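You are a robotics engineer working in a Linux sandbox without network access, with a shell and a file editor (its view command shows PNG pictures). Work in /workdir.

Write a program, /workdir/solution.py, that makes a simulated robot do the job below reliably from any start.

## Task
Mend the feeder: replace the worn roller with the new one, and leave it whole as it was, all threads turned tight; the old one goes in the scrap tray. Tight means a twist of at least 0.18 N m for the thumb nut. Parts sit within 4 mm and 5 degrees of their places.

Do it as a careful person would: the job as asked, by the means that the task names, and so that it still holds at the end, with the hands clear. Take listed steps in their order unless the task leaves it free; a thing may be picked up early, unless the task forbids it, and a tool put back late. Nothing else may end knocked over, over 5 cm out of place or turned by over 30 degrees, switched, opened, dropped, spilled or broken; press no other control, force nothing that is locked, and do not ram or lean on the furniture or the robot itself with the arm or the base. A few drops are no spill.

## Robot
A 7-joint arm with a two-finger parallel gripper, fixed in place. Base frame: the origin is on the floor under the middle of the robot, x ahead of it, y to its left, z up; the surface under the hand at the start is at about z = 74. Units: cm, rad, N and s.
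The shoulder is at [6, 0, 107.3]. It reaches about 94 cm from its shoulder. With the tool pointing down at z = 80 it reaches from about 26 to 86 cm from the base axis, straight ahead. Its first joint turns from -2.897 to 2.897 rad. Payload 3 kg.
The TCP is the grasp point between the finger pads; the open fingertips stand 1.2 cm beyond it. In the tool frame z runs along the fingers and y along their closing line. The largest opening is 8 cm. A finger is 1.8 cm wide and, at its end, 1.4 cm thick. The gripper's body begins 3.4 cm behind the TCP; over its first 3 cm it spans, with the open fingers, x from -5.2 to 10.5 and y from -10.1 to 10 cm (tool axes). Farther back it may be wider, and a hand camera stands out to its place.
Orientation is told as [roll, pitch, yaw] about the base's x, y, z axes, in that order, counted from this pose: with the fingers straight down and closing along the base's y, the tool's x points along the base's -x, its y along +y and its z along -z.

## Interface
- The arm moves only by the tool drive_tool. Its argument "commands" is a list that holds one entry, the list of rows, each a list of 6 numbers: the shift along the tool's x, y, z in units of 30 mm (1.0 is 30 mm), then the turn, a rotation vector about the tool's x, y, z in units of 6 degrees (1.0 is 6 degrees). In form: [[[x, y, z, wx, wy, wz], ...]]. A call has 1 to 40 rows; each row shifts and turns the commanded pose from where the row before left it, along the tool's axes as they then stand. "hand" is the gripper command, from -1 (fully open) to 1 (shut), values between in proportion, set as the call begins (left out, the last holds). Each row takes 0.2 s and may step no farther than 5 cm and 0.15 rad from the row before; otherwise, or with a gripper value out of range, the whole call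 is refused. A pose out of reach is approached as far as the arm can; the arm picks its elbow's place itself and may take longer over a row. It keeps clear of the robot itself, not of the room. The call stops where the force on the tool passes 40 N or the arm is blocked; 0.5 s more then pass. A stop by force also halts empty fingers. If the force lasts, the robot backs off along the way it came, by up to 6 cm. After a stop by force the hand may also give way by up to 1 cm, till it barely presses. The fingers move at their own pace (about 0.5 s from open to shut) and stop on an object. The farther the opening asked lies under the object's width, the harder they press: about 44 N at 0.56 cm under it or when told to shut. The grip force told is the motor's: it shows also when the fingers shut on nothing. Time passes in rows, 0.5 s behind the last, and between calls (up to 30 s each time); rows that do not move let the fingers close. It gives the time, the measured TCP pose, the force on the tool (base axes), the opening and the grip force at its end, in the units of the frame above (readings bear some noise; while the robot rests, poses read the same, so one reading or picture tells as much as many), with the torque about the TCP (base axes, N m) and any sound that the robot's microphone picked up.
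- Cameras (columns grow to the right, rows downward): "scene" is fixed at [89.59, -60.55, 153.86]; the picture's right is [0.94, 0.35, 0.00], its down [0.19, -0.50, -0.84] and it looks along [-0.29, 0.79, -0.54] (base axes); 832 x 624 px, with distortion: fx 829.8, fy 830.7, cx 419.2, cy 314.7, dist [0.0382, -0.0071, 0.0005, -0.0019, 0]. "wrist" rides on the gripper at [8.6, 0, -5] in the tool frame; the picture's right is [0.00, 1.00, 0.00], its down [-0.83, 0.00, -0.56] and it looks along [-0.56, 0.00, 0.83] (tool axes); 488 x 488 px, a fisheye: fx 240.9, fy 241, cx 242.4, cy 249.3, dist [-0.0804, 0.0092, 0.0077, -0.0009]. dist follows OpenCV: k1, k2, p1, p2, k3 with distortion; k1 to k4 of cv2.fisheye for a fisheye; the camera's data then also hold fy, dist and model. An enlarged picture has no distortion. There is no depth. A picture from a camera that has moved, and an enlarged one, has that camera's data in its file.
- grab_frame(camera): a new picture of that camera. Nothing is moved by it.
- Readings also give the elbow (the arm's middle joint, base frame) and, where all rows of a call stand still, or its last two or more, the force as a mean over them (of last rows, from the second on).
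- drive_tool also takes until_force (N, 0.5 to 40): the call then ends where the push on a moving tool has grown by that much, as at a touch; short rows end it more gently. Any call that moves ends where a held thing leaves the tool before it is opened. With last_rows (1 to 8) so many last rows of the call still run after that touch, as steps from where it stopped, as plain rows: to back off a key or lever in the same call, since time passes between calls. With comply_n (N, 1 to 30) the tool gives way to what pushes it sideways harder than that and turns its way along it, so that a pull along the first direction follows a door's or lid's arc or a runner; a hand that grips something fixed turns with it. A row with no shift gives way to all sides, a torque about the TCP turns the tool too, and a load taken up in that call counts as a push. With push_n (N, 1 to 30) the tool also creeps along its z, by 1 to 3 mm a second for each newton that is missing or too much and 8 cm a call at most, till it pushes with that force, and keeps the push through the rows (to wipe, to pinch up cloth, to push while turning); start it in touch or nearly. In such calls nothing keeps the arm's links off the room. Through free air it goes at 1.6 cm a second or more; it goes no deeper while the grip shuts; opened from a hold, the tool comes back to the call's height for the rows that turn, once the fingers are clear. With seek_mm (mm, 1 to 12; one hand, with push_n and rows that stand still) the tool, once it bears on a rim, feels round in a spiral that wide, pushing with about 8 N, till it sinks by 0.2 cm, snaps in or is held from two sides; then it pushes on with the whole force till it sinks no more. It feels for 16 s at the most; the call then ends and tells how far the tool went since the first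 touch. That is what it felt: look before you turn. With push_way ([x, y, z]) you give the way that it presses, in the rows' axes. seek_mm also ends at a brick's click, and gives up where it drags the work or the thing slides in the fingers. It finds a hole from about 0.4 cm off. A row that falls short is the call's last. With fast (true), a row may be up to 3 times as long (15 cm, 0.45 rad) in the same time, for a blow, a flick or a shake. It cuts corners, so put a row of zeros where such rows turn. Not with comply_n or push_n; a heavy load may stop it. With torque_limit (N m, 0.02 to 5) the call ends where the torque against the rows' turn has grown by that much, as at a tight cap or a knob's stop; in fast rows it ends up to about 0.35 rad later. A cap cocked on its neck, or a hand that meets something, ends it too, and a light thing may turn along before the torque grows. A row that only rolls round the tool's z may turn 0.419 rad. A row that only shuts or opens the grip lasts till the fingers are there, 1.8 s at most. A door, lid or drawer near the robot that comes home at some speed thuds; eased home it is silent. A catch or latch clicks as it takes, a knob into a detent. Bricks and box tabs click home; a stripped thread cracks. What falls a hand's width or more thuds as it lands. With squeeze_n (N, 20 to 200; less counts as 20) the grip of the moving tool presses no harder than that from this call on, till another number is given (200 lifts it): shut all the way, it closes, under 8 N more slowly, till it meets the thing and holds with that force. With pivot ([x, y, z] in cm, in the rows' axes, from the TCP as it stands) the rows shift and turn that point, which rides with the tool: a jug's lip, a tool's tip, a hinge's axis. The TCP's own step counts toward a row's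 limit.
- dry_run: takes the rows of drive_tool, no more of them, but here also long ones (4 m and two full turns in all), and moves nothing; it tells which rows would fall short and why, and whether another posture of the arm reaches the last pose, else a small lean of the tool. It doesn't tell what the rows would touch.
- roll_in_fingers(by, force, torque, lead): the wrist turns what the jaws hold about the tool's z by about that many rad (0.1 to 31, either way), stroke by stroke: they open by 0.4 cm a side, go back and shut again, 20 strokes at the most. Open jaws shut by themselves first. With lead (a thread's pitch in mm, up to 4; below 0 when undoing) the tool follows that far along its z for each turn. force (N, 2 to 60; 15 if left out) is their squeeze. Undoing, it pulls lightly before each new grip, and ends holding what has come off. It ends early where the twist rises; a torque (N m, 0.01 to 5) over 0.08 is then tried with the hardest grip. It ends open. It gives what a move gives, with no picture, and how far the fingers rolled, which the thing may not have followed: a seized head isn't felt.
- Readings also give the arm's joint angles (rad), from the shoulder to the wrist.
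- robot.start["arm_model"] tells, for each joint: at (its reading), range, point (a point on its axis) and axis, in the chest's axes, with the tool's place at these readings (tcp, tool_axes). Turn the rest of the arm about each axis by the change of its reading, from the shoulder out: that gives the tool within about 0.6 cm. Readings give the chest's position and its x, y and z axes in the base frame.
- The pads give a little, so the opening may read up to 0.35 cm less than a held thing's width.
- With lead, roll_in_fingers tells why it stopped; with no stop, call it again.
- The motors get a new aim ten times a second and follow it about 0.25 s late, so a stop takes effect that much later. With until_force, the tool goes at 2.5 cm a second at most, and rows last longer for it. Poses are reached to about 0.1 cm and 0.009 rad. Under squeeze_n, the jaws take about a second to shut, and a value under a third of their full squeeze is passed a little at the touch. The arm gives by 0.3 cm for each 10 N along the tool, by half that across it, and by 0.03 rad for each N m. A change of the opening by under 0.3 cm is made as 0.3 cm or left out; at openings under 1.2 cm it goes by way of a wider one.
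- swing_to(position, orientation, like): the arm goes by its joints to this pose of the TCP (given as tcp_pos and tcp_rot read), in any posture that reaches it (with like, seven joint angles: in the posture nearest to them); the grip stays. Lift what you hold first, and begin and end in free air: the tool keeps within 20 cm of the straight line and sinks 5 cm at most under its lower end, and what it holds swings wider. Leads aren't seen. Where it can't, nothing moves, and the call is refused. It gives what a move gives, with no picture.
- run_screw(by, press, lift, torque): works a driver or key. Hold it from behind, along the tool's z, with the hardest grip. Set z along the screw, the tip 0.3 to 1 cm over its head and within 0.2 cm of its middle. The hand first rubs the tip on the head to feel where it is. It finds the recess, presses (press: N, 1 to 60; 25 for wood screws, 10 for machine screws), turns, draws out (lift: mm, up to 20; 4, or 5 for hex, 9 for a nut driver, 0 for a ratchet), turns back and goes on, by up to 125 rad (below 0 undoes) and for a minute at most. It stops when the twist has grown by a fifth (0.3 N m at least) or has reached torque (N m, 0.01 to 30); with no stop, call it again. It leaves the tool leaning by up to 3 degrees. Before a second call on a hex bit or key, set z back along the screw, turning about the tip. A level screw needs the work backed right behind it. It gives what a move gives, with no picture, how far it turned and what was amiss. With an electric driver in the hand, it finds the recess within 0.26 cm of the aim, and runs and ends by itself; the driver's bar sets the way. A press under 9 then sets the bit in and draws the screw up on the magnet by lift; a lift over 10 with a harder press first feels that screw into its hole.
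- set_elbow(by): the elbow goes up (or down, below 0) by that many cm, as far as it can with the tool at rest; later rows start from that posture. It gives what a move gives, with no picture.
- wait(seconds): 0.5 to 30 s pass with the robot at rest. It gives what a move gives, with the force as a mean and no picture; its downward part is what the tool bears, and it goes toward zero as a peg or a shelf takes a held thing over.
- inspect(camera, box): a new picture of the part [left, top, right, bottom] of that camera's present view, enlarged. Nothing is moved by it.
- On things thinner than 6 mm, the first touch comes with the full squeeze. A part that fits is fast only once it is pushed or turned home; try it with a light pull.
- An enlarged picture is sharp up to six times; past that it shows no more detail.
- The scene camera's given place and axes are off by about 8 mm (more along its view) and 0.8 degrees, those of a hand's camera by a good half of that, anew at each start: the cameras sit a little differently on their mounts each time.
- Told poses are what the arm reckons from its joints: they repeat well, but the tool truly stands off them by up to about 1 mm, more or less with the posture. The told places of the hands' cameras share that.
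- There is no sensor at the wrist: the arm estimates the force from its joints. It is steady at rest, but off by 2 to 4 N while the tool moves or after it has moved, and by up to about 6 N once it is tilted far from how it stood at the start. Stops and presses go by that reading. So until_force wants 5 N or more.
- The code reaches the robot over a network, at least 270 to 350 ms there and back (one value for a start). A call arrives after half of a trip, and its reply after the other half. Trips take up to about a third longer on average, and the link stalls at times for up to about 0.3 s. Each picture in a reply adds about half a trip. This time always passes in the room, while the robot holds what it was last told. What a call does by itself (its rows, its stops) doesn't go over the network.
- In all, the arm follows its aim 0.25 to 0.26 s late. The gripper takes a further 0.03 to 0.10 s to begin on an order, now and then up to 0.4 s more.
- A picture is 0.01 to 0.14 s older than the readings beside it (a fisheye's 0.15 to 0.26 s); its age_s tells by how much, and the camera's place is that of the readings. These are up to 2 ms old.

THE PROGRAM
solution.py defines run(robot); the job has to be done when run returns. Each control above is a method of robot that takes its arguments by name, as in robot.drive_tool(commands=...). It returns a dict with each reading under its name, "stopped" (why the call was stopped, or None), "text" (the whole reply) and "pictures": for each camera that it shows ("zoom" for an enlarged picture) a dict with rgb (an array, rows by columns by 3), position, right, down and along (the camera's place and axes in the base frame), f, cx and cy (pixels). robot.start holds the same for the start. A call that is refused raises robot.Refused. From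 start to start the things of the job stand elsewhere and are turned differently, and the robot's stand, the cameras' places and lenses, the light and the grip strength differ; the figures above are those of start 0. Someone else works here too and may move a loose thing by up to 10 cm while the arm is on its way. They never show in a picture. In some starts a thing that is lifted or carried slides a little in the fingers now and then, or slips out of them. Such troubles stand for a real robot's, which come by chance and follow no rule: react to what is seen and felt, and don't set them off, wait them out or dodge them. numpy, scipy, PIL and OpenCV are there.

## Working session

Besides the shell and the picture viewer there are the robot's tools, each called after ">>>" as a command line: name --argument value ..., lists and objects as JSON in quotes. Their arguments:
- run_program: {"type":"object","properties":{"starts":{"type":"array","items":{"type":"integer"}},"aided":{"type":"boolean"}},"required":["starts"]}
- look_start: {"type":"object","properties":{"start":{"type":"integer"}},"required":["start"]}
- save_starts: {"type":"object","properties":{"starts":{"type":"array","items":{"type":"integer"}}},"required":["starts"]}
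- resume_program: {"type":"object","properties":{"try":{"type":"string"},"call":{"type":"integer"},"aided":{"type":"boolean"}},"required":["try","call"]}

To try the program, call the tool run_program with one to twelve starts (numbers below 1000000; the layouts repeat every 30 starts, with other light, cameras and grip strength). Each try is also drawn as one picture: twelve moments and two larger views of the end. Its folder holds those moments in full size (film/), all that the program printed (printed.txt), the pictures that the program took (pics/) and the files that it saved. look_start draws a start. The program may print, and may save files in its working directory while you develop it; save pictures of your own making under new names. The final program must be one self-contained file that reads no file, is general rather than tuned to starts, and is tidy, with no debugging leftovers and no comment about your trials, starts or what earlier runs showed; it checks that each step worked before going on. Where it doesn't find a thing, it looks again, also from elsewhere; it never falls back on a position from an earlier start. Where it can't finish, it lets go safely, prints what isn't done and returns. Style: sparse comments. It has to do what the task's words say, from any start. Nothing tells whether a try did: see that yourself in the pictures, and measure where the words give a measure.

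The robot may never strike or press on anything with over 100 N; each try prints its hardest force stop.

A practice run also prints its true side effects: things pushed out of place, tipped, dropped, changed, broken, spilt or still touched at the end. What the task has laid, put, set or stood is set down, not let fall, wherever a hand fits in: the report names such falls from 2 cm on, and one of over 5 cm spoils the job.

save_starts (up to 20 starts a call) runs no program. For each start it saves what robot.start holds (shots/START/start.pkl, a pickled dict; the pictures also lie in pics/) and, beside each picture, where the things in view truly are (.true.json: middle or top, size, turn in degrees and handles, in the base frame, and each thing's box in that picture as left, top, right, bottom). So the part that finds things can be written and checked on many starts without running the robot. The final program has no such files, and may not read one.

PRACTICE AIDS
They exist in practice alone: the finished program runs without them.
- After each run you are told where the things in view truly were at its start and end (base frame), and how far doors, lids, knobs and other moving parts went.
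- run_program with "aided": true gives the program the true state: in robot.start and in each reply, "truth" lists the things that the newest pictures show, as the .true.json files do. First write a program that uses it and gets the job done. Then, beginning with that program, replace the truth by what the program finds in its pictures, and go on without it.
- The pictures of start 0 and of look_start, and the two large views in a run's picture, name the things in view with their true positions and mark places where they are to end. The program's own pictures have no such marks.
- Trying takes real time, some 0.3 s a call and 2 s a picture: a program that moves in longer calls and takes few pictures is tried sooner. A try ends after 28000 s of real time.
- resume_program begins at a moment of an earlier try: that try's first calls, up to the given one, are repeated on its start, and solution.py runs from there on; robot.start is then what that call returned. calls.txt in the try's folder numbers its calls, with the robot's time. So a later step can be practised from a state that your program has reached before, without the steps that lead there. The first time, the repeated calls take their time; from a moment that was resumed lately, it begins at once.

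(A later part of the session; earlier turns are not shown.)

>>> run_program --starts '[16,21,22,23,24,25,26,27,28,29,10,3]'

```text
start 16: the program crashed; ended at 56 s after 27 calls; force stops 0; side effects: none; picture: runs/023_start16/film.png
truly, at the start (base frame, cm): new roller middle [81.8, 29.5, 76.0], turned -107.0 degrees; pressure bar middle [71.5, 0.0, 82.5], turned -90.0 degrees; thumb nut middle [71.5, -8.8, 83.2], turned -90.0 degrees; worn roller middle [71.5, -0.5, 78.5], turned -90.0 degrees; scrap tray top [65.5, -24.0, 74.4], turned -88.0 degrees
truly, at the end (base frame, cm): new roller middle [81.8, 29.5, 76.0], turned -107.0 degrees; pressure bar middle [71.5, 0.0, 82.5], turned -90.0 degrees; thumb nut middle [71.5, -8.8, 83.2], turned -90.0 degrees; worn roller middle [71.5, -0.5, 78.5], turned -90.0 degrees; scrap tray top [65.5, -24.0, 74.4], turned -88.0 degrees; roller cradle middle [60.8, 23.3, 75.8], turned -85.0 degrees; leaflet middle [94.9, -9.8, 87.3], turned -98.0 degrees
Traceback (most recent call last):
  File "solution.py", line 1562, in run
    try: _run(_Rob(robot))
         ~~~~^^^^^^^^^^^^^
  File "solution.py", line 1455, in run
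    job.take_stock()
    ~~~~~~~~~~~~~~^^
  File "solution.py", line 1520, in g
    r=f(self,*a,**k)
  File "solution.py", line 1109, in take_stock
    self.find_lost()
    ~~~~~~~~~~~~~~^^
  File "solution.py", line 1091, in find_lost
    if self.search(name):
       ~~~~~~~~~~~^^^^^^
  File "solution.py", line 1520, in g
    r=f(self,*a,**k)
  File "solution.py", line 1070, in search
    T = self.examine(name, views, visited) if len(views) >= 3 else None
        ~~~~~~~~~~~~^^^^^^^^^^^^^^^^^^^^^^
  File "solution.py", line 1083, in examine
    seated = [raised(self.seat(name), THREAD * (name == "nut"))] * (norm(point - self.seat(name)[:3, 3]) < 4)
             ~~~~~~~~~~~~~~~~~~~~~~~~~~~~~~~~~~~~~~~~~~~~~~~~~~~~^~~~~~~~~~~~~~~~~~~~~~~~~~~~~~~~~~~~~~~~~~~~
TypeError: can't multiply sequence by non-int of type 'numpy.bool'

start 21: the program crashed; ended at 57 s after 27 calls; force stops 0; side effects: none; picture: runs/023_start21/film.png
truly, at the start (base frame, cm): new roller middle [56.2, 60.2, 76.0], turned 49.0 degrees; pressure bar middle [61.2, 47.0, 82.5], turned -45.0 degrees; thumb nut middle [67.4, 40.8, 83.2], turned -45.0 degrees; worn roller middle [61.5, 46.7, 78.5], turned -45.0 degrees; scrap tray top [79.5, 29.6, 74.4], turned -45.0 degrees
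truly, at the end (base frame, cm): new roller middle [56.2, 60.2, 76.0], turned 49.0 degrees; pressure bar middle [61.2, 47.0, 82.5], turned -45.0 degrees; thumb nut middle [67.4, 40.8, 83.2], turned -45.0 degrees; worn roller middle [61.5, 46.7, 78.5], turned -45.0 degrees; scrap tray top [79.5, 29.6, 74.4], turned -45.0 degrees; roller cradle middle [44.1, 66.4, 75.8], turned -54.0 degrees; leaflet middle [83.3, 54.7, 87.3], turned -48.0 degrees
Traceback (most recent call last):
  File "solution.py", line 1562, in run
    try: _run(_Rob(robot))
         ~~~~^^^^^^^^^^^^^
  File "solution.py", line 1455, in run
    job.take_stock()
    ~~~~~~~~~~~~~~^^
  File "solution.py", line 1520, in g
    r=f(self,*a,**k)
  File "solution.py", line 1109, in take_stock
    self.find_lost()
    ~~~~~~~~~~~~~~^^
  File "solution.py", line 1091, in find_lost
    if self.search(name):
       ~~~~~~~~~~~^^^^^^
  File "solution.py", line 1520, in g
    r=f(self,*a,**k)
  File "solution.py", line 1070, in search
    T = self.examine(name, views, visited) if len(views) >= 3 else None
        ~~~~~~~~~~~~^^^^^^^^^^^^^^^^^^^^^^
  File "solution.py", line 1083, in examine
    seated = [raised(self.seat(name), THREAD * (name == "nut"))] * (norm(point - self.seat(name)[:3, 3]) < 4)
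             ~~~~~~~~~~~~~~~~~~~~~~~~~~~~~~~~~~~~~~~~~~~~~~~~~~~~^~~~~~~~~~~~~~~~~~~~~~~~~~~~~~~~~~~~~~~~~~~~
TypeError: can't multiply sequence by non-int of type 'numpy.bool'

start 22: the program crashed; ended at 55 s after 27 calls; force stops 0; side effects: none; picture: runs/023_start22/film.png
truly, at the start (base frame, cm): new roller middle [55.0, 45.2, 76.0], turned -97.0 degrees; pressure bar middle [71.5, 35.0, 82.5], turned -90.0 degrees; thumb nut middle [71.5, 26.2, 83.2], turned -90.0 degrees; worn roller middle [71.5, 34.5, 78.5], turned -90.0 degrees; scrap tray top [85.2, 8.6, 74.4], turned -81.0 degrees
truly, at the end (base frame, cm): new roller middle [55.0, 45.2, 76.0], turned -97.0 degrees; pressure bar middle [71.5, 35.0, 82.5], turned -90.0 degrees; thumb nut middle [71.5, 26.2, 83.2], turned -90.0 degrees; worn roller middle [71.5, 34.5, 78.5], turned -90.0 degrees; scrap tray top [85.2, 8.6, 74.4], turned -81.0 degrees; roller cradle middle [67.9, 56.6, 75.8], turned -62.0 degrees; leaflet middle [94.9, 42.6, 87.3], turned -92.0 degrees
Traceback (most recent call last):
  File "solution.py", line 1562, in run
    try: _run(_Rob(robot))
         ~~~~^^^^^^^^^^^^^
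  File "solution.py", line 1455, in run
    job.take_stock()
    ~~~~~~~~~~~~~~^^
  File "solution.py", line 1520, in g
    r=f(self,*a,**k)
  File "solution.py", line 1109, in take_stock
    self.find_lost()
    ~~~~~~~~~~~~~~^^
  File "solution.py", line 1091, in find_lost
    if self.search(name):
       ~~~~~~~~~~~^^^^^^
  File "solution.py", line 1520, in g
    r=f(self,*a,**k)
  File "solution.py", line 1070, in search
    T = self.examine(name, views, visited) if len(views) >= 3 else None
        ~~~~~~~~~~~~^^^^^^^^^^^^^^^^^^^^^^
  File "solution.py", line 1083, in examine
    seated = [raised(self.seat(name), THREAD * (name == "nut"))] * (norm(point - self.seat(name)[:3, 3]) < 4)
             ~~~~~~~~~~~~~~~~~~~~~~~~~~~~~~~~~~~~~~~~~~~~~~~~~~~~^~~~~~~~~~~~~~~~~~~~~~~~~~~~~~~~~~~~~~~~~~~~
TypeError: can't multiply sequence by non-int of type 'numpy.bool'

start 23: the program crashed; ended at 56 s after 27 calls; force stops 0; side effects: none; picture: runs/023_start23/film.png
truly, at the start (base frame, cm): new roller middle [73.8, 24.3, 76.0], turned -15.0 degrees; pressure bar middle [71.5, 10.0, 82.5], turned -90.0 degrees; thumb nut middle [71.5, 1.2, 83.2], turned -90.0 degrees; worn roller middle [71.5, 9.5, 78.5], turned -90.0 degrees; scrap tray top [67.2, -17.5, 74.4], turned -74.0 degrees
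truly, at the end (base frame, cm): new roller middle [73.8, 24.3, 76.0], turned -15.0 degrees; pressure bar middle [71.5, 10.0, 82.5], turned -90.0 degrees; thumb nut middle [71.5, 1.2, 83.2], turned -90.0 degrees; worn roller middle [71.5, 9.5, 78.5], turned -90.0 degrees; scrap tray top [67.2, -17.5, 74.4], turned -74.0 degrees; roller cradle middle [65.6, 36.8, 75.8], turned -92.0 degrees; leaflet middle [96.5, 14.3, 87.3], turned -88.0 degrees
Traceback (most recent call last):
  File "solution.py", line 1562, in run
    try: _run(_Rob(robot))
         ~~~~^^^^^^^^^^^^^
  File "solution.py", line 1455, in run
    job.take_stock()
    ~~~~~~~~~~~~~~^^
  File "solution.py", line 1520, in g
    r=f(self,*a,**k)
  File "solution.py", line 1109, in take_stock
    self.find_lost()
    ~~~~~~~~~~~~~~^^
  File "solution.py", line 1091, in find_lost
    if self.search(name):
       ~~~~~~~~~~~^^^^^^
  File "solution.py", line 1520, in g
    r=f(self,*a,**k)
  File "solution.py", line 1070, in search
    T = self.examine(name, views, visited) if len(views) >= 3 else None
        ~~~~~~~~~~~~^^^^^^^^^^^^^^^^^^^^^^
  File "solution.py", line 1083, in examine
    seated = [raised(self.seat(name), THREAD * (name == "nut"))] * (norm(point - self.seat(name)[:3, 3]) < 4)
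             ~~~~~~~~~~~~~~~~~~~~~~~~~~~~~~~~~~~~~~~~~~~~~~~~~~~~^~~~~~~~~~~~~~~~~~~~~~~~~~~~~~~~~~~~~~~~~~~~
TypeError: can't multiply sequence by non-int of type 'numpy.bool'

start 24: the program crashed; ended at 54 s after 27 calls; force stops 0; side effects: none; picture: runs/023_start24/film.png
truly, at the start (base frame, cm): new roller middle [55.1, 29.8, 76.0], turned -151.0 degrees; pressure bar middle [76.5, 20.0, 82.5], turned -90.0 degrees; thumb nut middle [76.5, 11.2, 83.2], turned -90.0 degrees; worn roller middle [76.5, 19.5, 78.5], turned -90.0 degrees; scrap tray top [79.9, -2.0, 74.4], turned -83.0 degrees
truly, at the end (base frame, cm): new roller middle [55.1, 29.8, 76.0], turned -151.0 degrees; pressure bar middle [76.5, 20.0, 82.5], turned -90.0 degrees; thumb nut middle [76.5, 11.2, 83.2], turned -90.0 degrees; worn roller middle [76.5, 19.5, 78.5], turned -90.0 degrees; scrap tray top [79.9, -2.0, 74.4], turned -83.0 degrees; roller cradle middle [75.6, 44.8, 75.8], turned -89.0 degrees; leaflet middle [102.1, 16.1, 87.3], turned -89.0 degrees
Traceback (most recent call last):
  File "solution.py", line 1562, in run
    try: _run(_Rob(robot))
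         ~~~~^^^^^^^^^^^^^
  File "solution.py", line 1455, in run
    job.take_stock()
    ~~~~~~~~~~~~~~^^
  File "solution.py", line 1520, in g
    r=f(self,*a,**k)
  File "solution.py", line 1109, in take_stock
    self.find_lost()
    ~~~~~~~~~~~~~~^^
  File "solution.py", line 1091, in find_lost
    if self.search(name):
       ~~~~~~~~~~~^^^^^^
  File "solution.py", line 1520, in g
    r=f(self,*a,**k)
  File "solution.py", line 1070, in search
    T = self.examine(name, views, visited) if len(views) >= 3 else None
        ~~~~~~~~~~~~^^^^^^^^^^^^^^^^^^^^^^
  File "solution.py", line 1083, in examine
    seated = [raised(self.seat(name), THREAD * (name == "nut"))] * (norm(point - self.seat(name)[:3, 3]) < 4)
             ~~~~~~~~~~~~~~~~~~~~~~~~~~~~~~~~~~~~~~~~~~~~~~~~~~~~^~~~~~~~~~~~~~~~~~~~~~~~~~~~~~~~~~~~~~~~~~~~
TypeError: can't multiply sequence by non-int of type 'numpy.bool'

start 25: the program crashed; ended at 56 s after 27 calls; force stops 0; side effects: none; picture: runs/023_start25/film.png
truly, at the start (base frame, cm): new roller middle [64.7, 31.8, 76.5], turned 18.0 degrees; pressure bar middle [71.5, 10.0, 82.5], turned -90.0 degrees; thumb nut middle [71.5, 1.2, 83.2], turned -90.0 degrees; worn roller middle [71.5, 9.5, 78.5], turned -90.0 degrees; scrap tray top [64.2, -10.2, 74.4], turned -117.0 degrees; scrap tray middle [64.2, -10.2, 75.7], turned -117.0 degrees
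truly, at the end (base frame, cm): new roller middle [64.7, 31.8, 76.5], turned 18.0 degrees; pressure bar middle [71.5, 10.0, 82.5], turned -90.0 degrees; thumb nut middle [71.5, 1.2, 83.2], turned -90.0 degrees; worn roller middle [71.5, 9.5, 78.5], turned -90.0 degrees; scrap tray top [64.2, -10.2, 74.4], turned -117.0 degrees; roller cradle middle [69.6, 31.1, 75.8], turned -96.0 degrees; leaflet middle [93.9, 2.1, 87.3], turned -98.0 degrees
Traceback (most recent call last):
  File "solution.py", line 1562, in run
    try: _run(_Rob(robot))
         ~~~~^^^^^^^^^^^^^
  File "solution.py", line 1455, in run
    job.take_stock()
    ~~~~~~~~~~~~~~^^
  File "solution.py", line 1520, in g
    r=f(self,*a,**k)
  File "solution.py", line 1109, in take_stock
    self.find_lost()
    ~~~~~~~~~~~~~~^^
  File "solution.py", line 1091, in find_lost
    if self.search(name):
       ~~~~~~~~~~~^^^^^^
  File "solution.py", line 1520, in g
    r=f(self,*a,**k)
  File "solution.py", line 1070, in search
    T = self.examine(name, views, visited) if len(views) >= 3 else None
        ~~~~~~~~~~~~^^^^^^^^^^^^^^^^^^^^^^
  File "solution.py", line 1083, in examine
    seated = [raised(self.seat(name), THREAD * (name == "nut"))] * (norm(point - self.seat(name)[:3, 3]) < 4)
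             ~~~~~~~~~~~~~~~~~~~~~~~~~~~~~~~~~~~~~~~~~~~~~~~~~~~~^~~~~~~~~~~~~~~~~~~~~~~~~~~~~~~~~~~~~~~~~~~~
TypeError: can't multiply sequence by non-int of type 'numpy.bool'

start 26: the program crashed; ended at 57 s after 27 calls; force stops 0; side effects: none; picture: runs/023_start26/film.png
truly, at the start (base frame, cm): new roller middle [9.3, 61.0, 76.0], turned 178.0 degrees; pressure bar middle [5.0, 71.5, 82.5], turned 0.0 degrees; thumb nut middle [13.8, 71.5, 83.2], turned 0.0 degrees; worn roller middle [5.5, 71.5, 78.5], turned 0.0 degrees; scrap tray top [30.6, 64.0, 74.4], turned -2.0 degrees; scrap tray middle [30.6, 64.0, 75.7], turned -2.0 degrees
truly, at the end (base frame, cm): new roller middle [9.3, 61.0, 76.0], turned 178.0 degrees; pressure bar middle [5.0, 71.5, 82.5], turned 0.0 degrees; thumb nut middle [13.8, 71.5, 83.2], turned 0.0 degrees; worn roller middle [5.5, 71.5, 78.5], turned 0.0 degrees; scrap tray top [30.6, 64.0, 74.4], turned -2.0 degrees; roller cradle middle [-21.7, 65.6, 75.8], turned 3.0 degrees; leaflet middle [1.1, 94.8, 87.3], turned 2.0 degrees
Traceback (most recent call last):
  File "solution.py", line 1562, in run
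    try: _run(_Rob(robot))
         ~~~~^^^^^^^^^^^^^
  File "solution.py", line 1455, in run
    job.take_stock()
    ~~~~~~~~~~~~~~^^
  File "solution.py", line 1520, in g
    r=f(self,*a,**k)
  File "solution.py", line 1109, in take_stock
    self.find_lost()
    ~~~~~~~~~~~~~~^^
  File "solution.py", line 1091, in find_lost
    if self.search(name):
       ~~~~~~~~~~~^^^^^^
  File "solution.py", line 1520, in g
    r=f(self,*a,**k)
  File "solution.py", line 1070, in search
    T = self.examine(name, views, visited) if len(views) >= 3 else None
        ~~~~~~~~~~~~^^^^^^^^^^^^^^^^^^^^^^
  File "solution.py", line 1083, in examine
    seated = [raised(self.seat(name), THREAD * (name == "nut"))] * (norm(point - self.seat(name)[:3, 3]) < 4)
             ~~~~~~~~~~~~~~~~~~~~~~~~~~~~~~~~~~~~~~~~~~~~~~~~~~~~^~~~~~~~~~~~~~~~~~~~~~~~~~~~~~~~~~~~~~~~~~~~
TypeError: can't multiply sequence by non-int of type 'numpy.bool'

start 27: the program crashed; ended at 56 s after 27 calls; force stops 0; side effects: none; picture: runs/023_start27/film.png
truly, at the start (base frame, cm): new roller middle [35.8, 56.7, 76.0], turned -178.0 degrees; pressure bar middle [50.6, 57.6, 82.5], turned -45.0 degrees; thumb nut middle [56.8, 51.4, 83.2], turned -45.0 degrees; worn roller middle [50.9, 57.3, 78.5], turned -45.0 degrees; scrap tray top [68.5, 43.0, 74.4], turned -36.0 degrees
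truly, at the end (base frame, cm): new roller middle [35.8, 56.7, 76.0], turned -178.0 degrees; pressure bar middle [50.6, 57.6, 82.5], turned -45.0 degrees; thumb nut middle [56.8, 51.4, 83.2], turned -45.0 degrees; worn roller middle [50.9, 57.3, 78.5], turned -45.0 degrees; scrap tray top [68.5, 43.0, 74.4], turned -36.0 degrees; roller cradle middle [30.7, 75.6, 75.8], turned -47.0 degrees; leaflet middle [68.1, 74.3, 87.3], turned -45.0 degrees
Traceback (most recent call last):
  File "solution.py", line 1562, in run
    try: _run(_Rob(robot))
         ~~~~^^^^^^^^^^^^^
  File "solution.py", line 1455, in run
    job.take_stock()
    ~~~~~~~~~~~~~~^^
  File "solution.py", line 1520, in g
    r=f(self,*a,**k)
  File "solution.py", line 1109, in take_stock
    self.find_lost()
    ~~~~~~~~~~~~~~^^
  File "solution.py", line 1091, in find_lost
    if self.search(name):
       ~~~~~~~~~~~^^^^^^
  File "solution.py", line 1520, in g
    r=f(self,*a,**k)
  File "solution.py", line 1070, in search
    T = self.examine(name, views, visited) if len(views) >= 3 else None
        ~~~~~~~~~~~~^^^^^^^^^^^^^^^^^^^^^^
  File "solution.py", line 1083, in examine
    seated = [raised(self.seat(name), THREAD * (name == "nut"))] * (norm(point - self.seat(name)[:3, 3]) < 4)
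             ~~~~~~~~~~~~~~~~~~~~~~~~~~~~~~~~~~~~~~~~~~~~~~~~~~~~^~~~~~~~~~~~~~~~~~~~~~~~~~~~~~~~~~~~~~~~~~~~
TypeError: can't multiply sequence by non-int of type 'numpy.bool'

start 28: the program crashed; ended at 54 s after 27 calls; force stops 0; side effects: none; picture: runs/023_start28/film.png
truly, at the start (base frame, cm): new roller middle [88.3, 29.5, 76.0], turned -57.0 degrees; pressure bar middle [76.5, 0.0, 82.5], turned -90.0 degrees; thumb nut middle [76.5, -8.8, 83.2], turned -90.0 degrees; worn roller middle [76.5, -0.5, 78.5], turned -90.0 degrees; scrap tray top [71.1, -25.0, 74.4], turned -119.0 degrees; roller cradle middle [73.8, 22.9, 75.8], turned -126.0 degrees
truly, at the end (base frame, cm): new roller middle [88.3, 29.5, 76.0], turned -57.0 degrees; pressure bar middle [76.5, 0.0, 82.5], turned -90.0 degrees; thumb nut middle [76.5, -8.8, 83.2], turned -90.0 degrees; worn roller middle [76.5, -0.5, 78.5], turned -90.0 degrees; scrap tray top [71.1, -25.0, 74.4], turned -119.0 degrees; roller cradle middle [73.8, 22.9, 75.8], turned -126.0 degrees; leaflet middle [99.1, -2.3, 87.3], turned -90.0 degrees
Traceback (most recent call last):
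  File "solution.py", line 1562, in run
    try: _run(_Rob(robot))
         ~~~~^^^^^^^^^^^^^
  File "solution.py", line 1455, in run
    job.take_stock()
    ~~~~~~~~~~~~~~^^
  File "solution.py", line 1520, in g
    r=f(self,*a,**k)
  File "solution.py", line 1109, in take_stock
    self.find_lost()
    ~~~~~~~~~~~~~~^^
  File "solution.py", line 1091, in find_lost
    if self.search(name):
       ~~~~~~~~~~~^^^^^^
  File "solution.py", line 1520, in g
    r=f(self,*a,**k)
  File "solution.py", line 1070, in search
    T = self.examine(name, views, visited) if len(views) >= 3 else None
        ~~~~~~~~~~~~^^^^^^^^^^^^^^^^^^^^^^
  File "solution.py", line 1083, in examine
    seated = [raised(self.seat(name), THREAD * (name == "nut"))] * (norm(point - self.seat(name)[:3, 3]) < 4)
             ~~~~~~~~~~~~~~~~~~~~~~~~~~~~~~~~~~~~~~~~~~~~~~~~~~~~^~~~~~~~~~~~~~~~~~~~~~~~~~~~~~~~~~~~~~~~~~~~
TypeError: can't multiply sequence by non-int of type 'numpy.bool'

start 29: the program crashed; ended at 56 s after 27 calls; force stops 0; side effects: none; picture: runs/023_start29/film.png
truly, at the start (base frame, cm): new roller middle [34.6, 67.6, 76.0], turned 96.0 degrees; pressure bar middle [57.6, 57.6, 82.5], turned -45.0 degrees; thumb nut middle [63.9, 51.4, 83.2], turned -45.0 degrees; worn roller middle [58.0, 57.3, 78.5], turned -45.0 degrees; scrap tray top [68.8, 37.5, 74.4], turned -60.0 degrees
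truly, at the end (base frame, cm): new roller middle [34.6, 67.6, 76.0], turned 96.0 degrees; pressure bar middle [57.6, 57.6, 82.5], turned -45.0 degrees; thumb nut middle [63.9, 51.4, 83.2], turned -45.0 degrees; worn roller middle [58.0, 57.3, 78.5], turned -45.0 degrees; scrap tray top [68.8, 37.5, 74.4], turned -60.0 degrees; roller cradle middle [44.4, 79.1, 75.8], turned -52.0 degrees; leaflet middle [68.0, 78.8, 87.3], turned -48.0 degrees
Traceback (most recent call last):
  File "solution.py", line 1562, in run
    try: _run(_Rob(robot))
         ~~~~^^^^^^^^^^^^^
  File "solution.py", line 1455, in run
    job.take_stock()
    ~~~~~~~~~~~~~~^^
  File "solution.py", line 1520, in g
    r=f(self,*a,**k)
  File "solution.py", line 1109, in take_stock
    self.find_lost()
    ~~~~~~~~~~~~~~^^
  File "solution.py", line 1091, in find_lost
    if self.search(name):
       ~~~~~~~~~~~^^^^^^
  File "solution.py", line 1520, in g
    r=f(self,*a,**k)
  File "solution.py", line 1070, in search
    T = self.examine(name, views, visited) if len(views) >= 3 else None
        ~~~~~~~~~~~~^^^^^^^^^^^^^^^^^^^^^^
  File "solution.py", line 1083, in examine
    seated = [raised(self.seat(name), THREAD * (name == "nut"))] * (norm(point - self.seat(name)[:3, 3]) < 4)
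             ~~~~~~~~~~~~~~~~~~~~~~~~~~~~~~~~~~~~~~~~~~~~~~~~~~~~^~~~~~~~~~~~~~~~~~~~~~~~~~~~~~~~~~~~~~~~~~~~
TypeError: can't multiply sequence by non-int of type 'numpy.bool'

start 10: the program crashed; ended at 54 s after 27 calls; force stops 0; side effects: none; picture: runs/023_start10/film.png
truly, at the start (base frame, cm): new roller middle [88.0, 24.8, 76.0], turned -85.0 degrees; pressure bar middle [71.5, -5.0, 82.5], turned -90.0 degrees; thumb nut middle [71.5, -13.8, 83.2], turned -90.0 degrees; worn roller middle [71.5, -5.5, 78.5], turned -90.0 degrees; scrap tray top [76.0, -31.8, 74.4], turned -78.0 degrees
truly, at the end (base frame, cm): new roller middle [88.0, 24.8, 76.0], turned -85.0 degrees; pressure bar middle [71.5, -5.0, 82.5], turned -90.0 degrees; thumb nut middle [71.5, -13.8, 83.2], turned -90.0 degrees; worn roller middle [71.5, -5.5, 78.5], turned -90.0 degrees; scrap tray top [76.0, -31.8, 74.4], turned -78.0 degrees; roller cradle middle [62.9, 11.4, 75.8], turned -100.0 degrees; leaflet middle [97.3, -5.8, 87.3], turned -88.0 degrees
Traceback (most recent call last):
  File "solution.py", line 1562, in run
    try: _run(_Rob(robot))
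         ~~~~^^^^^^^^^^^^^
  File "solution.py", line 1455, in run
    job.take_stock()
    ~~~~~~~~~~~~~~^^
  File "solution.py", line 1520, in g
    r=f(self,*a,**k)
  File "solution.py", line 1109, in take_stock
    self.find_lost()
    ~~~~~~~~~~~~~~^^
  File "solution.py", line 1091, in find_lost
    if self.search(name):
       ~~~~~~~~~~~^^^^^^
  File "solution.py", line 1520, in g
    r=f(self,*a,**k)
  File "solution.py", line 1070, in search
    T = self.examine(name, views, visited) if len(views) >= 3 else None
        ~~~~~~~~~~~~^^^^^^^^^^^^^^^^^^^^^^
  File "solution.py", line 1083, in examine
    seated = [raised(self.seat(name), THREAD * (name == "nut"))] * (norm(point - self.seat(name)[:3, 3]) < 4)
             ~~~~~~~~~~~~~~~~~~~~~~~~~~~~~~~~~~~~~~~~~~~~~~~~~~~~^~~~~~~~~~~~~~~~~~~~~~~~~~~~~~~~~~~~~~~~~~~~
TypeError: can't multiply sequence by non-int of type 'numpy.bool'

start 3: the program crashed; ended at 55 s after 27 calls; force stops 0; side effects: none; picture: runs/023_start3/film.png
truly, at the start (base frame, cm): new roller middle [76.4, 4.0, 76.0], turned 178.0 degrees; pressure bar middle [71.5, -10.0, 82.5], turned -90.0 degrees; thumb nut middle [71.5, -18.8, 83.2], turned -90.0 degrees; worn roller middle [71.5, -10.5, 78.5], turned -90.0 degrees; scrap tray top [74.0, -40.6, 74.4], turned -59.0 degrees
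truly, at the end (base frame, cm): new roller middle [76.4, 4.0, 76.0], turned 178.0 degrees; pressure bar middle [71.5, -10.0, 82.5], turned -90.0 degrees; thumb nut middle [71.5, -18.8, 83.2], turned -90.0 degrees; worn roller middle [71.5, -10.5, 78.5], turned -90.0 degrees; scrap tray top [74.0, -40.6, 74.4], turned -59.0 degrees; roller cradle middle [74.5, 18.6, 75.8], turned -110.0 degrees; leaflet middle [97.9, -9.4, 87.3], turned -90.0 degrees
Traceback (most recent call last):
  File "solution.py", line 1562, in run
    try: _run(_Rob(robot))
         ~~~~^^^^^^^^^^^^^
  File "solution.py", line 1455, in run
    job.take_stock()
    ~~~~~~~~~~~~~~^^
  File "solution.py", line 1520, in g
    r=f(self,*a,**k)
  File "solution.py", line 1109, in take_stock
    self.find_lost()
    ~~~~~~~~~~~~~~^^
  File "solution.py", line 1091, in find_lost
    if self.search(name):
       ~~~~~~~~~~~^^^^^^
  File "solution.py", line 1520, in g
    r=f(self,*a,**k)
  File "solution.py", line 1070, in search
    T = self.examine(name, views, visited) if len(views) >= 3 else None
        ~~~~~~~~~~~~^^^^^^^^^^^^^^^^^^^^^^
  File "solution.py", line 1083, in examine
    seated = [raised(self.seat(name), THREAD * (name == "nut"))] * (norm(point - self.seat(name)[:3, 3]) < 4)
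             ~~~~~~~~~~~~~~~~~~~~~~~~~~~~~~~~~~~~~~~~~~~~~~~~~~~~^~~~~~~~~~~~~~~~~~~~~~~~~~~~~~~~~~~~~~~~~~~~
TypeError: can't multiply sequence by non-int of type 'numpy.bool'
```

```bash
cd /workdir && cat build.sh && wc -l src/*.py dev/debug.py && cat src/1_geometry.py src/2_models.py
```

```text
#!/bin/sh
cd /workdir
if [ "$1" = final ]; then cat src/*.py > solution.py; else D="$1"; [ -z "$D" ] && D="{}"; cat src/*.py dev/debug.py | sed "s/__DROPS__/$D/" > solution.py; fi
python3 -m pyflakes solution.py 2>/dev/null || python3 -m py_compile solution.py
  179 src/1_geometry.py
  116 src/2_models.py
  380 src/3_vision.py
  125 src/4_arm.py
  120 src/5_plan.py
  545 src/6_job.py
   98 dev/debug.py
 1563 total
"""Replace the worn roller of the webbing feeder. Units: cm, rad, N. Poses are 4 x 4 matrices."""
from collections import namedtuple
from functools import lru_cache
from itertools import product

import cv2
import numpy as np
from scipy import ndimage
from scipy.spatial import ConvexHull
from scipy.spatial.transform import Rotation

BENCH = 74.0
UP = np.array([0.0, 0.0, 1.0])
rad = np.radians
norm = np.linalg.norm
inv = np.linalg.inv


# ---------------------------------------------------------------- geometry

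def pose(shift=(0, 0, 0), turn=(0, 0, 0)):
    T = np.eye(4)
    T[:3, :3] = Rotation.from_rotvec(np.asarray(turn, float)).as_matrix()
    T[:3, 3] = shift
    return T


def on_bench(x, y, yaw=0.0, height=0.0):
    return pose((x, y, BENCH + height), (0, 0, yaw))


def carry(T, points):
    return np.asarray(points, float) @ T[:3, :3].T + T[:3, 3]


def shifted(T, shift):
    return pose(shift) @ T


def raised(T, height):
    return shifted(T, UP * height)


def unit(v):
    return np.asarray(v, float) / (norm(v) + 1e-12)


def wrap(angle):
    return (angle + np.pi) % (2 * np.pi) - np.pi


def heading(T):
    return np.arctan2(T[1, 0], T[0, 0])


def bearing(point):
    return np.arctan2(point[1], point[0])


def turn_of(T):
    return Rotation.from_matrix(T[:3, :3]).as_rotvec()


def gap(A, B):
    return norm(A[:3, 3] - B[:3, 3])


def angle(a, b):
    return np.arctan2(norm(np.cross(a, b)), np.dot(a, b))


def tilt(T):
    return angle(T[:3, 2], UP)


def spun(T, turn):
    return pose(T[:3, 3]) @ pose(turn=UP * turn) @ pose(-T[:3, 3]) @ T


def grid(*axes):
    return np.stack(np.meshgrid(*axes, indexing="ij"), -1).reshape(-1, len(axes))


def span(reach, step):
    n = int(round(reach / step))
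    return np.arange(-n, n + 1) * step


def cube(reach, step):
    return grid(*[span(reach, step)] * 3)


def box(x, y, z, bevel=0.0):
    corners = np.array(list(product(x, y, z)), float)
    if not bevel:
        return corners
    signs = np.sign(corners - corners.mean(0))
    ways = np.array([unit(w) for w in product((0, 0.5, 1), repeat=3) if max(w) == 1])
    return ((corners - signs * bevel)[:, None] + signs[:, None] * ways * bevel).reshape(-1, 3)


def rod(axis, ends, radius, at=(0, 0), sides=32):
    a = np.arange(sides) * 2 * np.pi / sides
    ring = np.c_[at[0] + radius * np.cos(a), at[1] + radius * np.sin(a)]
    return np.vstack([np.insert(ring, axis, end, 1) for end in ends])


class Part:
    """A convex solid or a flat mark; its outline is matched in pictures with the given weight."""

    def __init__(self, corners, colour=None, weight=1.0):
        self.corners = np.unique(np.round(corners, 5), axis=0)
        self.colour = colour
        self.weight = weight if colour else 0.0
        self.middle = self.corners.mean(0)
        self.low, self.high = self.corners.min(0), self.corners.max(0)
        self.solid = (self.high - self.low).min() > 1e-3
        solid = self.corners if self.solid else np.vstack([self.corners, self.middle + 0.01])
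        self.planes = np.unique(ConvexHull(solid).equations.round(5), axis=0)

    def entry(self, eye, rays):
        """How far along each ray the part begins (inf for a miss)."""
        slope = rays @ self.planes[:, :3].T
        slope[np.abs(slope) < 1e-9] = 1e-9
        t = -(self.planes[:, :3] @ eye + self.planes[:, 3]) / slope
        near = np.where(slope < 0, t, -np.inf).max(1)
        far = np.where(slope > 0, t, np.inf).min(1)
        return np.where((near < far) & (near > 0), near, np.inf)

    def distance(self, points):
        return (points @ self.planes[:, :3].T + self.planes[:, 3]).max(-1)

    def outline(self, eye, spacing):
        """Points and tangents of the outline seen from eye, spacing rad apart."""
        rays = self.corners - eye
        ahead = unit((rays / norm(rays, axis=1, keepdims=True)).mean(0))
        side = unit(np.cross(ahead, np.eye(3)[np.abs(ahead).argmin()]))
        flat = rays @ np.c_[side, np.cross(ahead, side)] / np.maximum(rays @ ahead, 0.05)[:, None]
        ring = self.corners[cv2.convexHull(flat.astype(np.float32) * 100, returnPoints=False)[:, 0]]
        steps = np.roll(ring, -1, 0) - ring
        sight = ring + steps / 2 - eye
        angles = norm(np.cross(steps, sight), axis=1) / (sight ** 2).sum(1) + 1e-9
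        ends = np.cumsum(angles)
        marks = np.arange(spacing / 2, ends[-1], spacing)
        k = np.searchsorted(ends, marks)
        points = ring[k] + steps[k] * (1 - (ends[k] - marks) / angles[k])[:, None]
        return points, steps[k] / norm(steps[k], axis=1, keepdims=True)

    def skin(self, step):
        """Points that cover the surface."""
        points = [self.corners]
        hull = ConvexHull(self.corners)
        for a, b, c in self.corners[hull.simplices]:
            n = int(max(norm(a - b), norm(b - c), norm(c - a)) / step) + 1
            mix = grid(np.arange(n + 1), np.arange(n + 1))
            mix = mix[mix.sum(1) <= n] / n
            points.append(a + mix @ np.array([b - a, c - a]))
        points = np.vstack(points)
        return points[np.unique(np.round(points / (0.7 * step)), axis=0, return_index=True)[1]]


def clearance(points, things, limit=3.0):
    """The least distance from the points to the things, up to limit."""
    least = limit
    for parts, T in things:
        local = carry(inv(T), points)
        low, high = local.min(0) - limit, local.max(0) + limit
        for part in parts:
            if part.solid and (part.high > low).all() and (part.low < high).all():
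                near = local[((local > part.low - limit) & (local < part.high + limit)).all(1)]
                if len(near):
                    least = min(least, part.distance(near).min())
    return least


def room_for(points, things, limit):
    return min(clearance(points, things, limit), points[:, 2].min() - BENCH)


# ---------------------------------------------------------------- the things, each in its own frame

STUD_X = 8.8
STUD_TOP = 9.5
SEATS = {
    "worn roller": pose((0, 0, 4.5)),
    "new roller": pose((0, 0, 4.5)),
    "bar": pose((0, 0, 7.6)),
    "nut": pose((STUD_X, 0, 9.2)),
}


def cheek(sx, sy):
    profile = [(0.6, 1.2), (3.4, 1.2), (2.0, 6.9), (0.9, 6.9), (0.6, 6.1)]
    return Part([(sx * x, sy * y, z) for x in (3.7, 5.1) for y, z in profile], "green", 0.3)


def roller_parts(colour):
    return [
        Part(rod(0, (-3.4, 3.4), 2.0), colour),
        Part(rod(0, (-5.8, 6.8), 0.5, sides=16), "steel", 0.5),
        Part(rod(0, (5.85, 6.6), 1.53), "brass", 0.5),
    ]


@lru_cache(None)
def hand_parts(width):
    """Palm and fingers in the tool frame."""
    parts = [Part(np.vstack([box((-2.0, 2.0), (-10.1, 10.1), (-3.6,)), box((-2.9, 2.9), (-10.1, 10.1), (-11,))]))]
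    for s in (-1, 1):
        y = s * (width / 2 + np.array([0.0, 1.4, 1.0, 2.7]))
        parts.append(Part(box((-0.9, 0.9), y[:2], (-0.9, 1.1))))
        parts.append(Part(np.vstack([box((-1.0, 1.0), (y[2], y[1]), (-0.3,)), box((-1.1, 1.1), y[2:], (-2.1, -3.6))])))
    return parts


WRIST_PARTS = [
    Part(box((-5.3, -2.9), (-2.2, 2.2), (-8.8, -4.7))),
    Part([(x, y, z) for x, z in ((9.3, -4.6), (11.3, -7.1), (9.0, -8.9), (7.1, -6.2)) for y in (-1.6, 1.6)]),
    Part(box((2.9, 9.0), (-1.5, 1.5), (-10, -7))),
    Part(box((-4.6, 4.6), (-9, 9), (-22, -11))),
]

MODELS = {
    "feeder": [
        Part(box((-10.5, 10.5), (-4.5, 10.5), (0, 1.2), 0.2), "green"),
        Part(box((-5.85, 4.95), (4.55, 9.95), (1.2, 6.2), 0.8), "dark", 0.5),
        Part(box((-4.73, 3.84), (5.82, 8.68), (6.27,)), "white", 2.0),
        Part(box((5.0, 7.2), (5.05, 9.45), (1.2, 7.0), 0.3), "green", 0.5),
        Part(rod(0, (5.8, 6.6), 1.75, (3.35, 4.6)), "brass", 0.2),
        *[Part(box((10.5 * s, 12.7 * s), (-1.2, 1.2), (0, 0.5)), "green", 0.5) for s in (-1, 1)],
        *[Part(rod(2, (1.2, 6.9), 1.1, (STUD_X * s, 0)), "steel", 0.3) for s in (-1, 1)],
        *[Part(rod(2, (6.9, STUD_TOP), 0.4, (STUD_X * s, 0), 12), "steel", 0.3) for s in (-1, 1)],
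        *[cheek(sx, sy) for sx in (-1, 1) for sy in (-1, 1)],
    ],
    "bar": [
        Part(box((-10.4, 10.4), (-1.6, 1.6), (-0.7, 0.7)), "steel"),
        Part(box((-3.5, 3.5), (-0.9, 0.9), (0.4, 2.5), 0.3), "dark"),
        *[Part(rod(2, (0.7,), 0.48, (STUD_X * s, 0)), "hole") for s in (-1, 1)],
    ],
    "nut": [
        Part(rod(2, (-0.35, 0.9), 1.56), "brass"),
        Part(rod(2, (-0.9, -0.35), 0.9), "brass", 0.3),
        Part(rod(2, (0.9,), 1.565), "crease", 0.5),
        Part(rod(2, (-0.9,), 0.905), "crease", 0.3),
        *[Part(rod(2, (z,), 0.41), "hole") for z in (-0.9, 0.9)],
    ],
    "new roller": roller_parts("orange"),
    "worn roller": roller_parts("dark"),
    "tray": [
        Part(box((-9, 9), (-6, 6), (0, 3.5), 0.3), "red"),
    ],
    "cradle": [
        Part(box((-7.5, 7.5), (-3, 3), (0, 0.8)), "wood"),
        *[Part(box((3.7 * s, 5.1 * s), (-1.5, 1.5), (0.8, 3.6)), "wood", 0.1) for s in (-1, 1)],
    ],
    "board": [
        Part([(x, y, z) for x in (-21, 21) for y, z in ((0, 0), (13.4, 26.5), (13.7, 26.3), (0.3, 0))], "paper"),
    ],
}

# What blocks the hand and the sight.
SOLIDS = dict(MODELS)
SOLIDS["feeder"] = [*MODELS["feeder"], Part(box((-5.85, 4.95), (4.55, 9.95), (1.2, 6.2)))]
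SOLIDS["tray"] = [
    Part(box((-9, 9), (-6, 6), (0, 0.4))),
    *[Part(box((8.2 * s, 9 * s), (-6, 6), (0, 3.5))) for s in (-1, 1)],
    *[Part(box((-9, 9), (5.2 * s, 6 * s), (0, 3.5))) for s in (-1, 1)],
]
SOLIDS["board"] = [Part([(x, y, z) for x in (-21, 21) for y, z in ((0, 0), (13.4, 26.5), (19, 0))])]

WHOLE_FEEDER = MODELS["feeder"] + [
    Part(carry(SEATS[name], part.corners), part.colour, part.weight)
    for name in ("bar", "nut", "worn roller") for part in MODELS[name]
]

# For the search: the telling colour and the radius of its patch.
LOOKS = {
    "feeder": ("green", 9.0),
    "tray": ("red", 8.0),
    "cradle": ("wood", 5.0),
    "bar": ("dark", 1.8),
    "nut": ("brass", 1.4),
    "new roller": ("orange", 2.4),
    "worn roller": ("dark", 2.4),
}

# For things that stay upright: the height of that patch, the yaws to tell apart, and the least score.
STANDING = {"feeder": (2.0, 360, 0.6), "tray": (2.0, 180, 0.6), "cradle": (0.8, 180, 0.82)}


@lru_cache(None)
def thing_skin(name):
    return np.vstack([part.skin(0.8) for part in MODELS[name] if part.solid])
```

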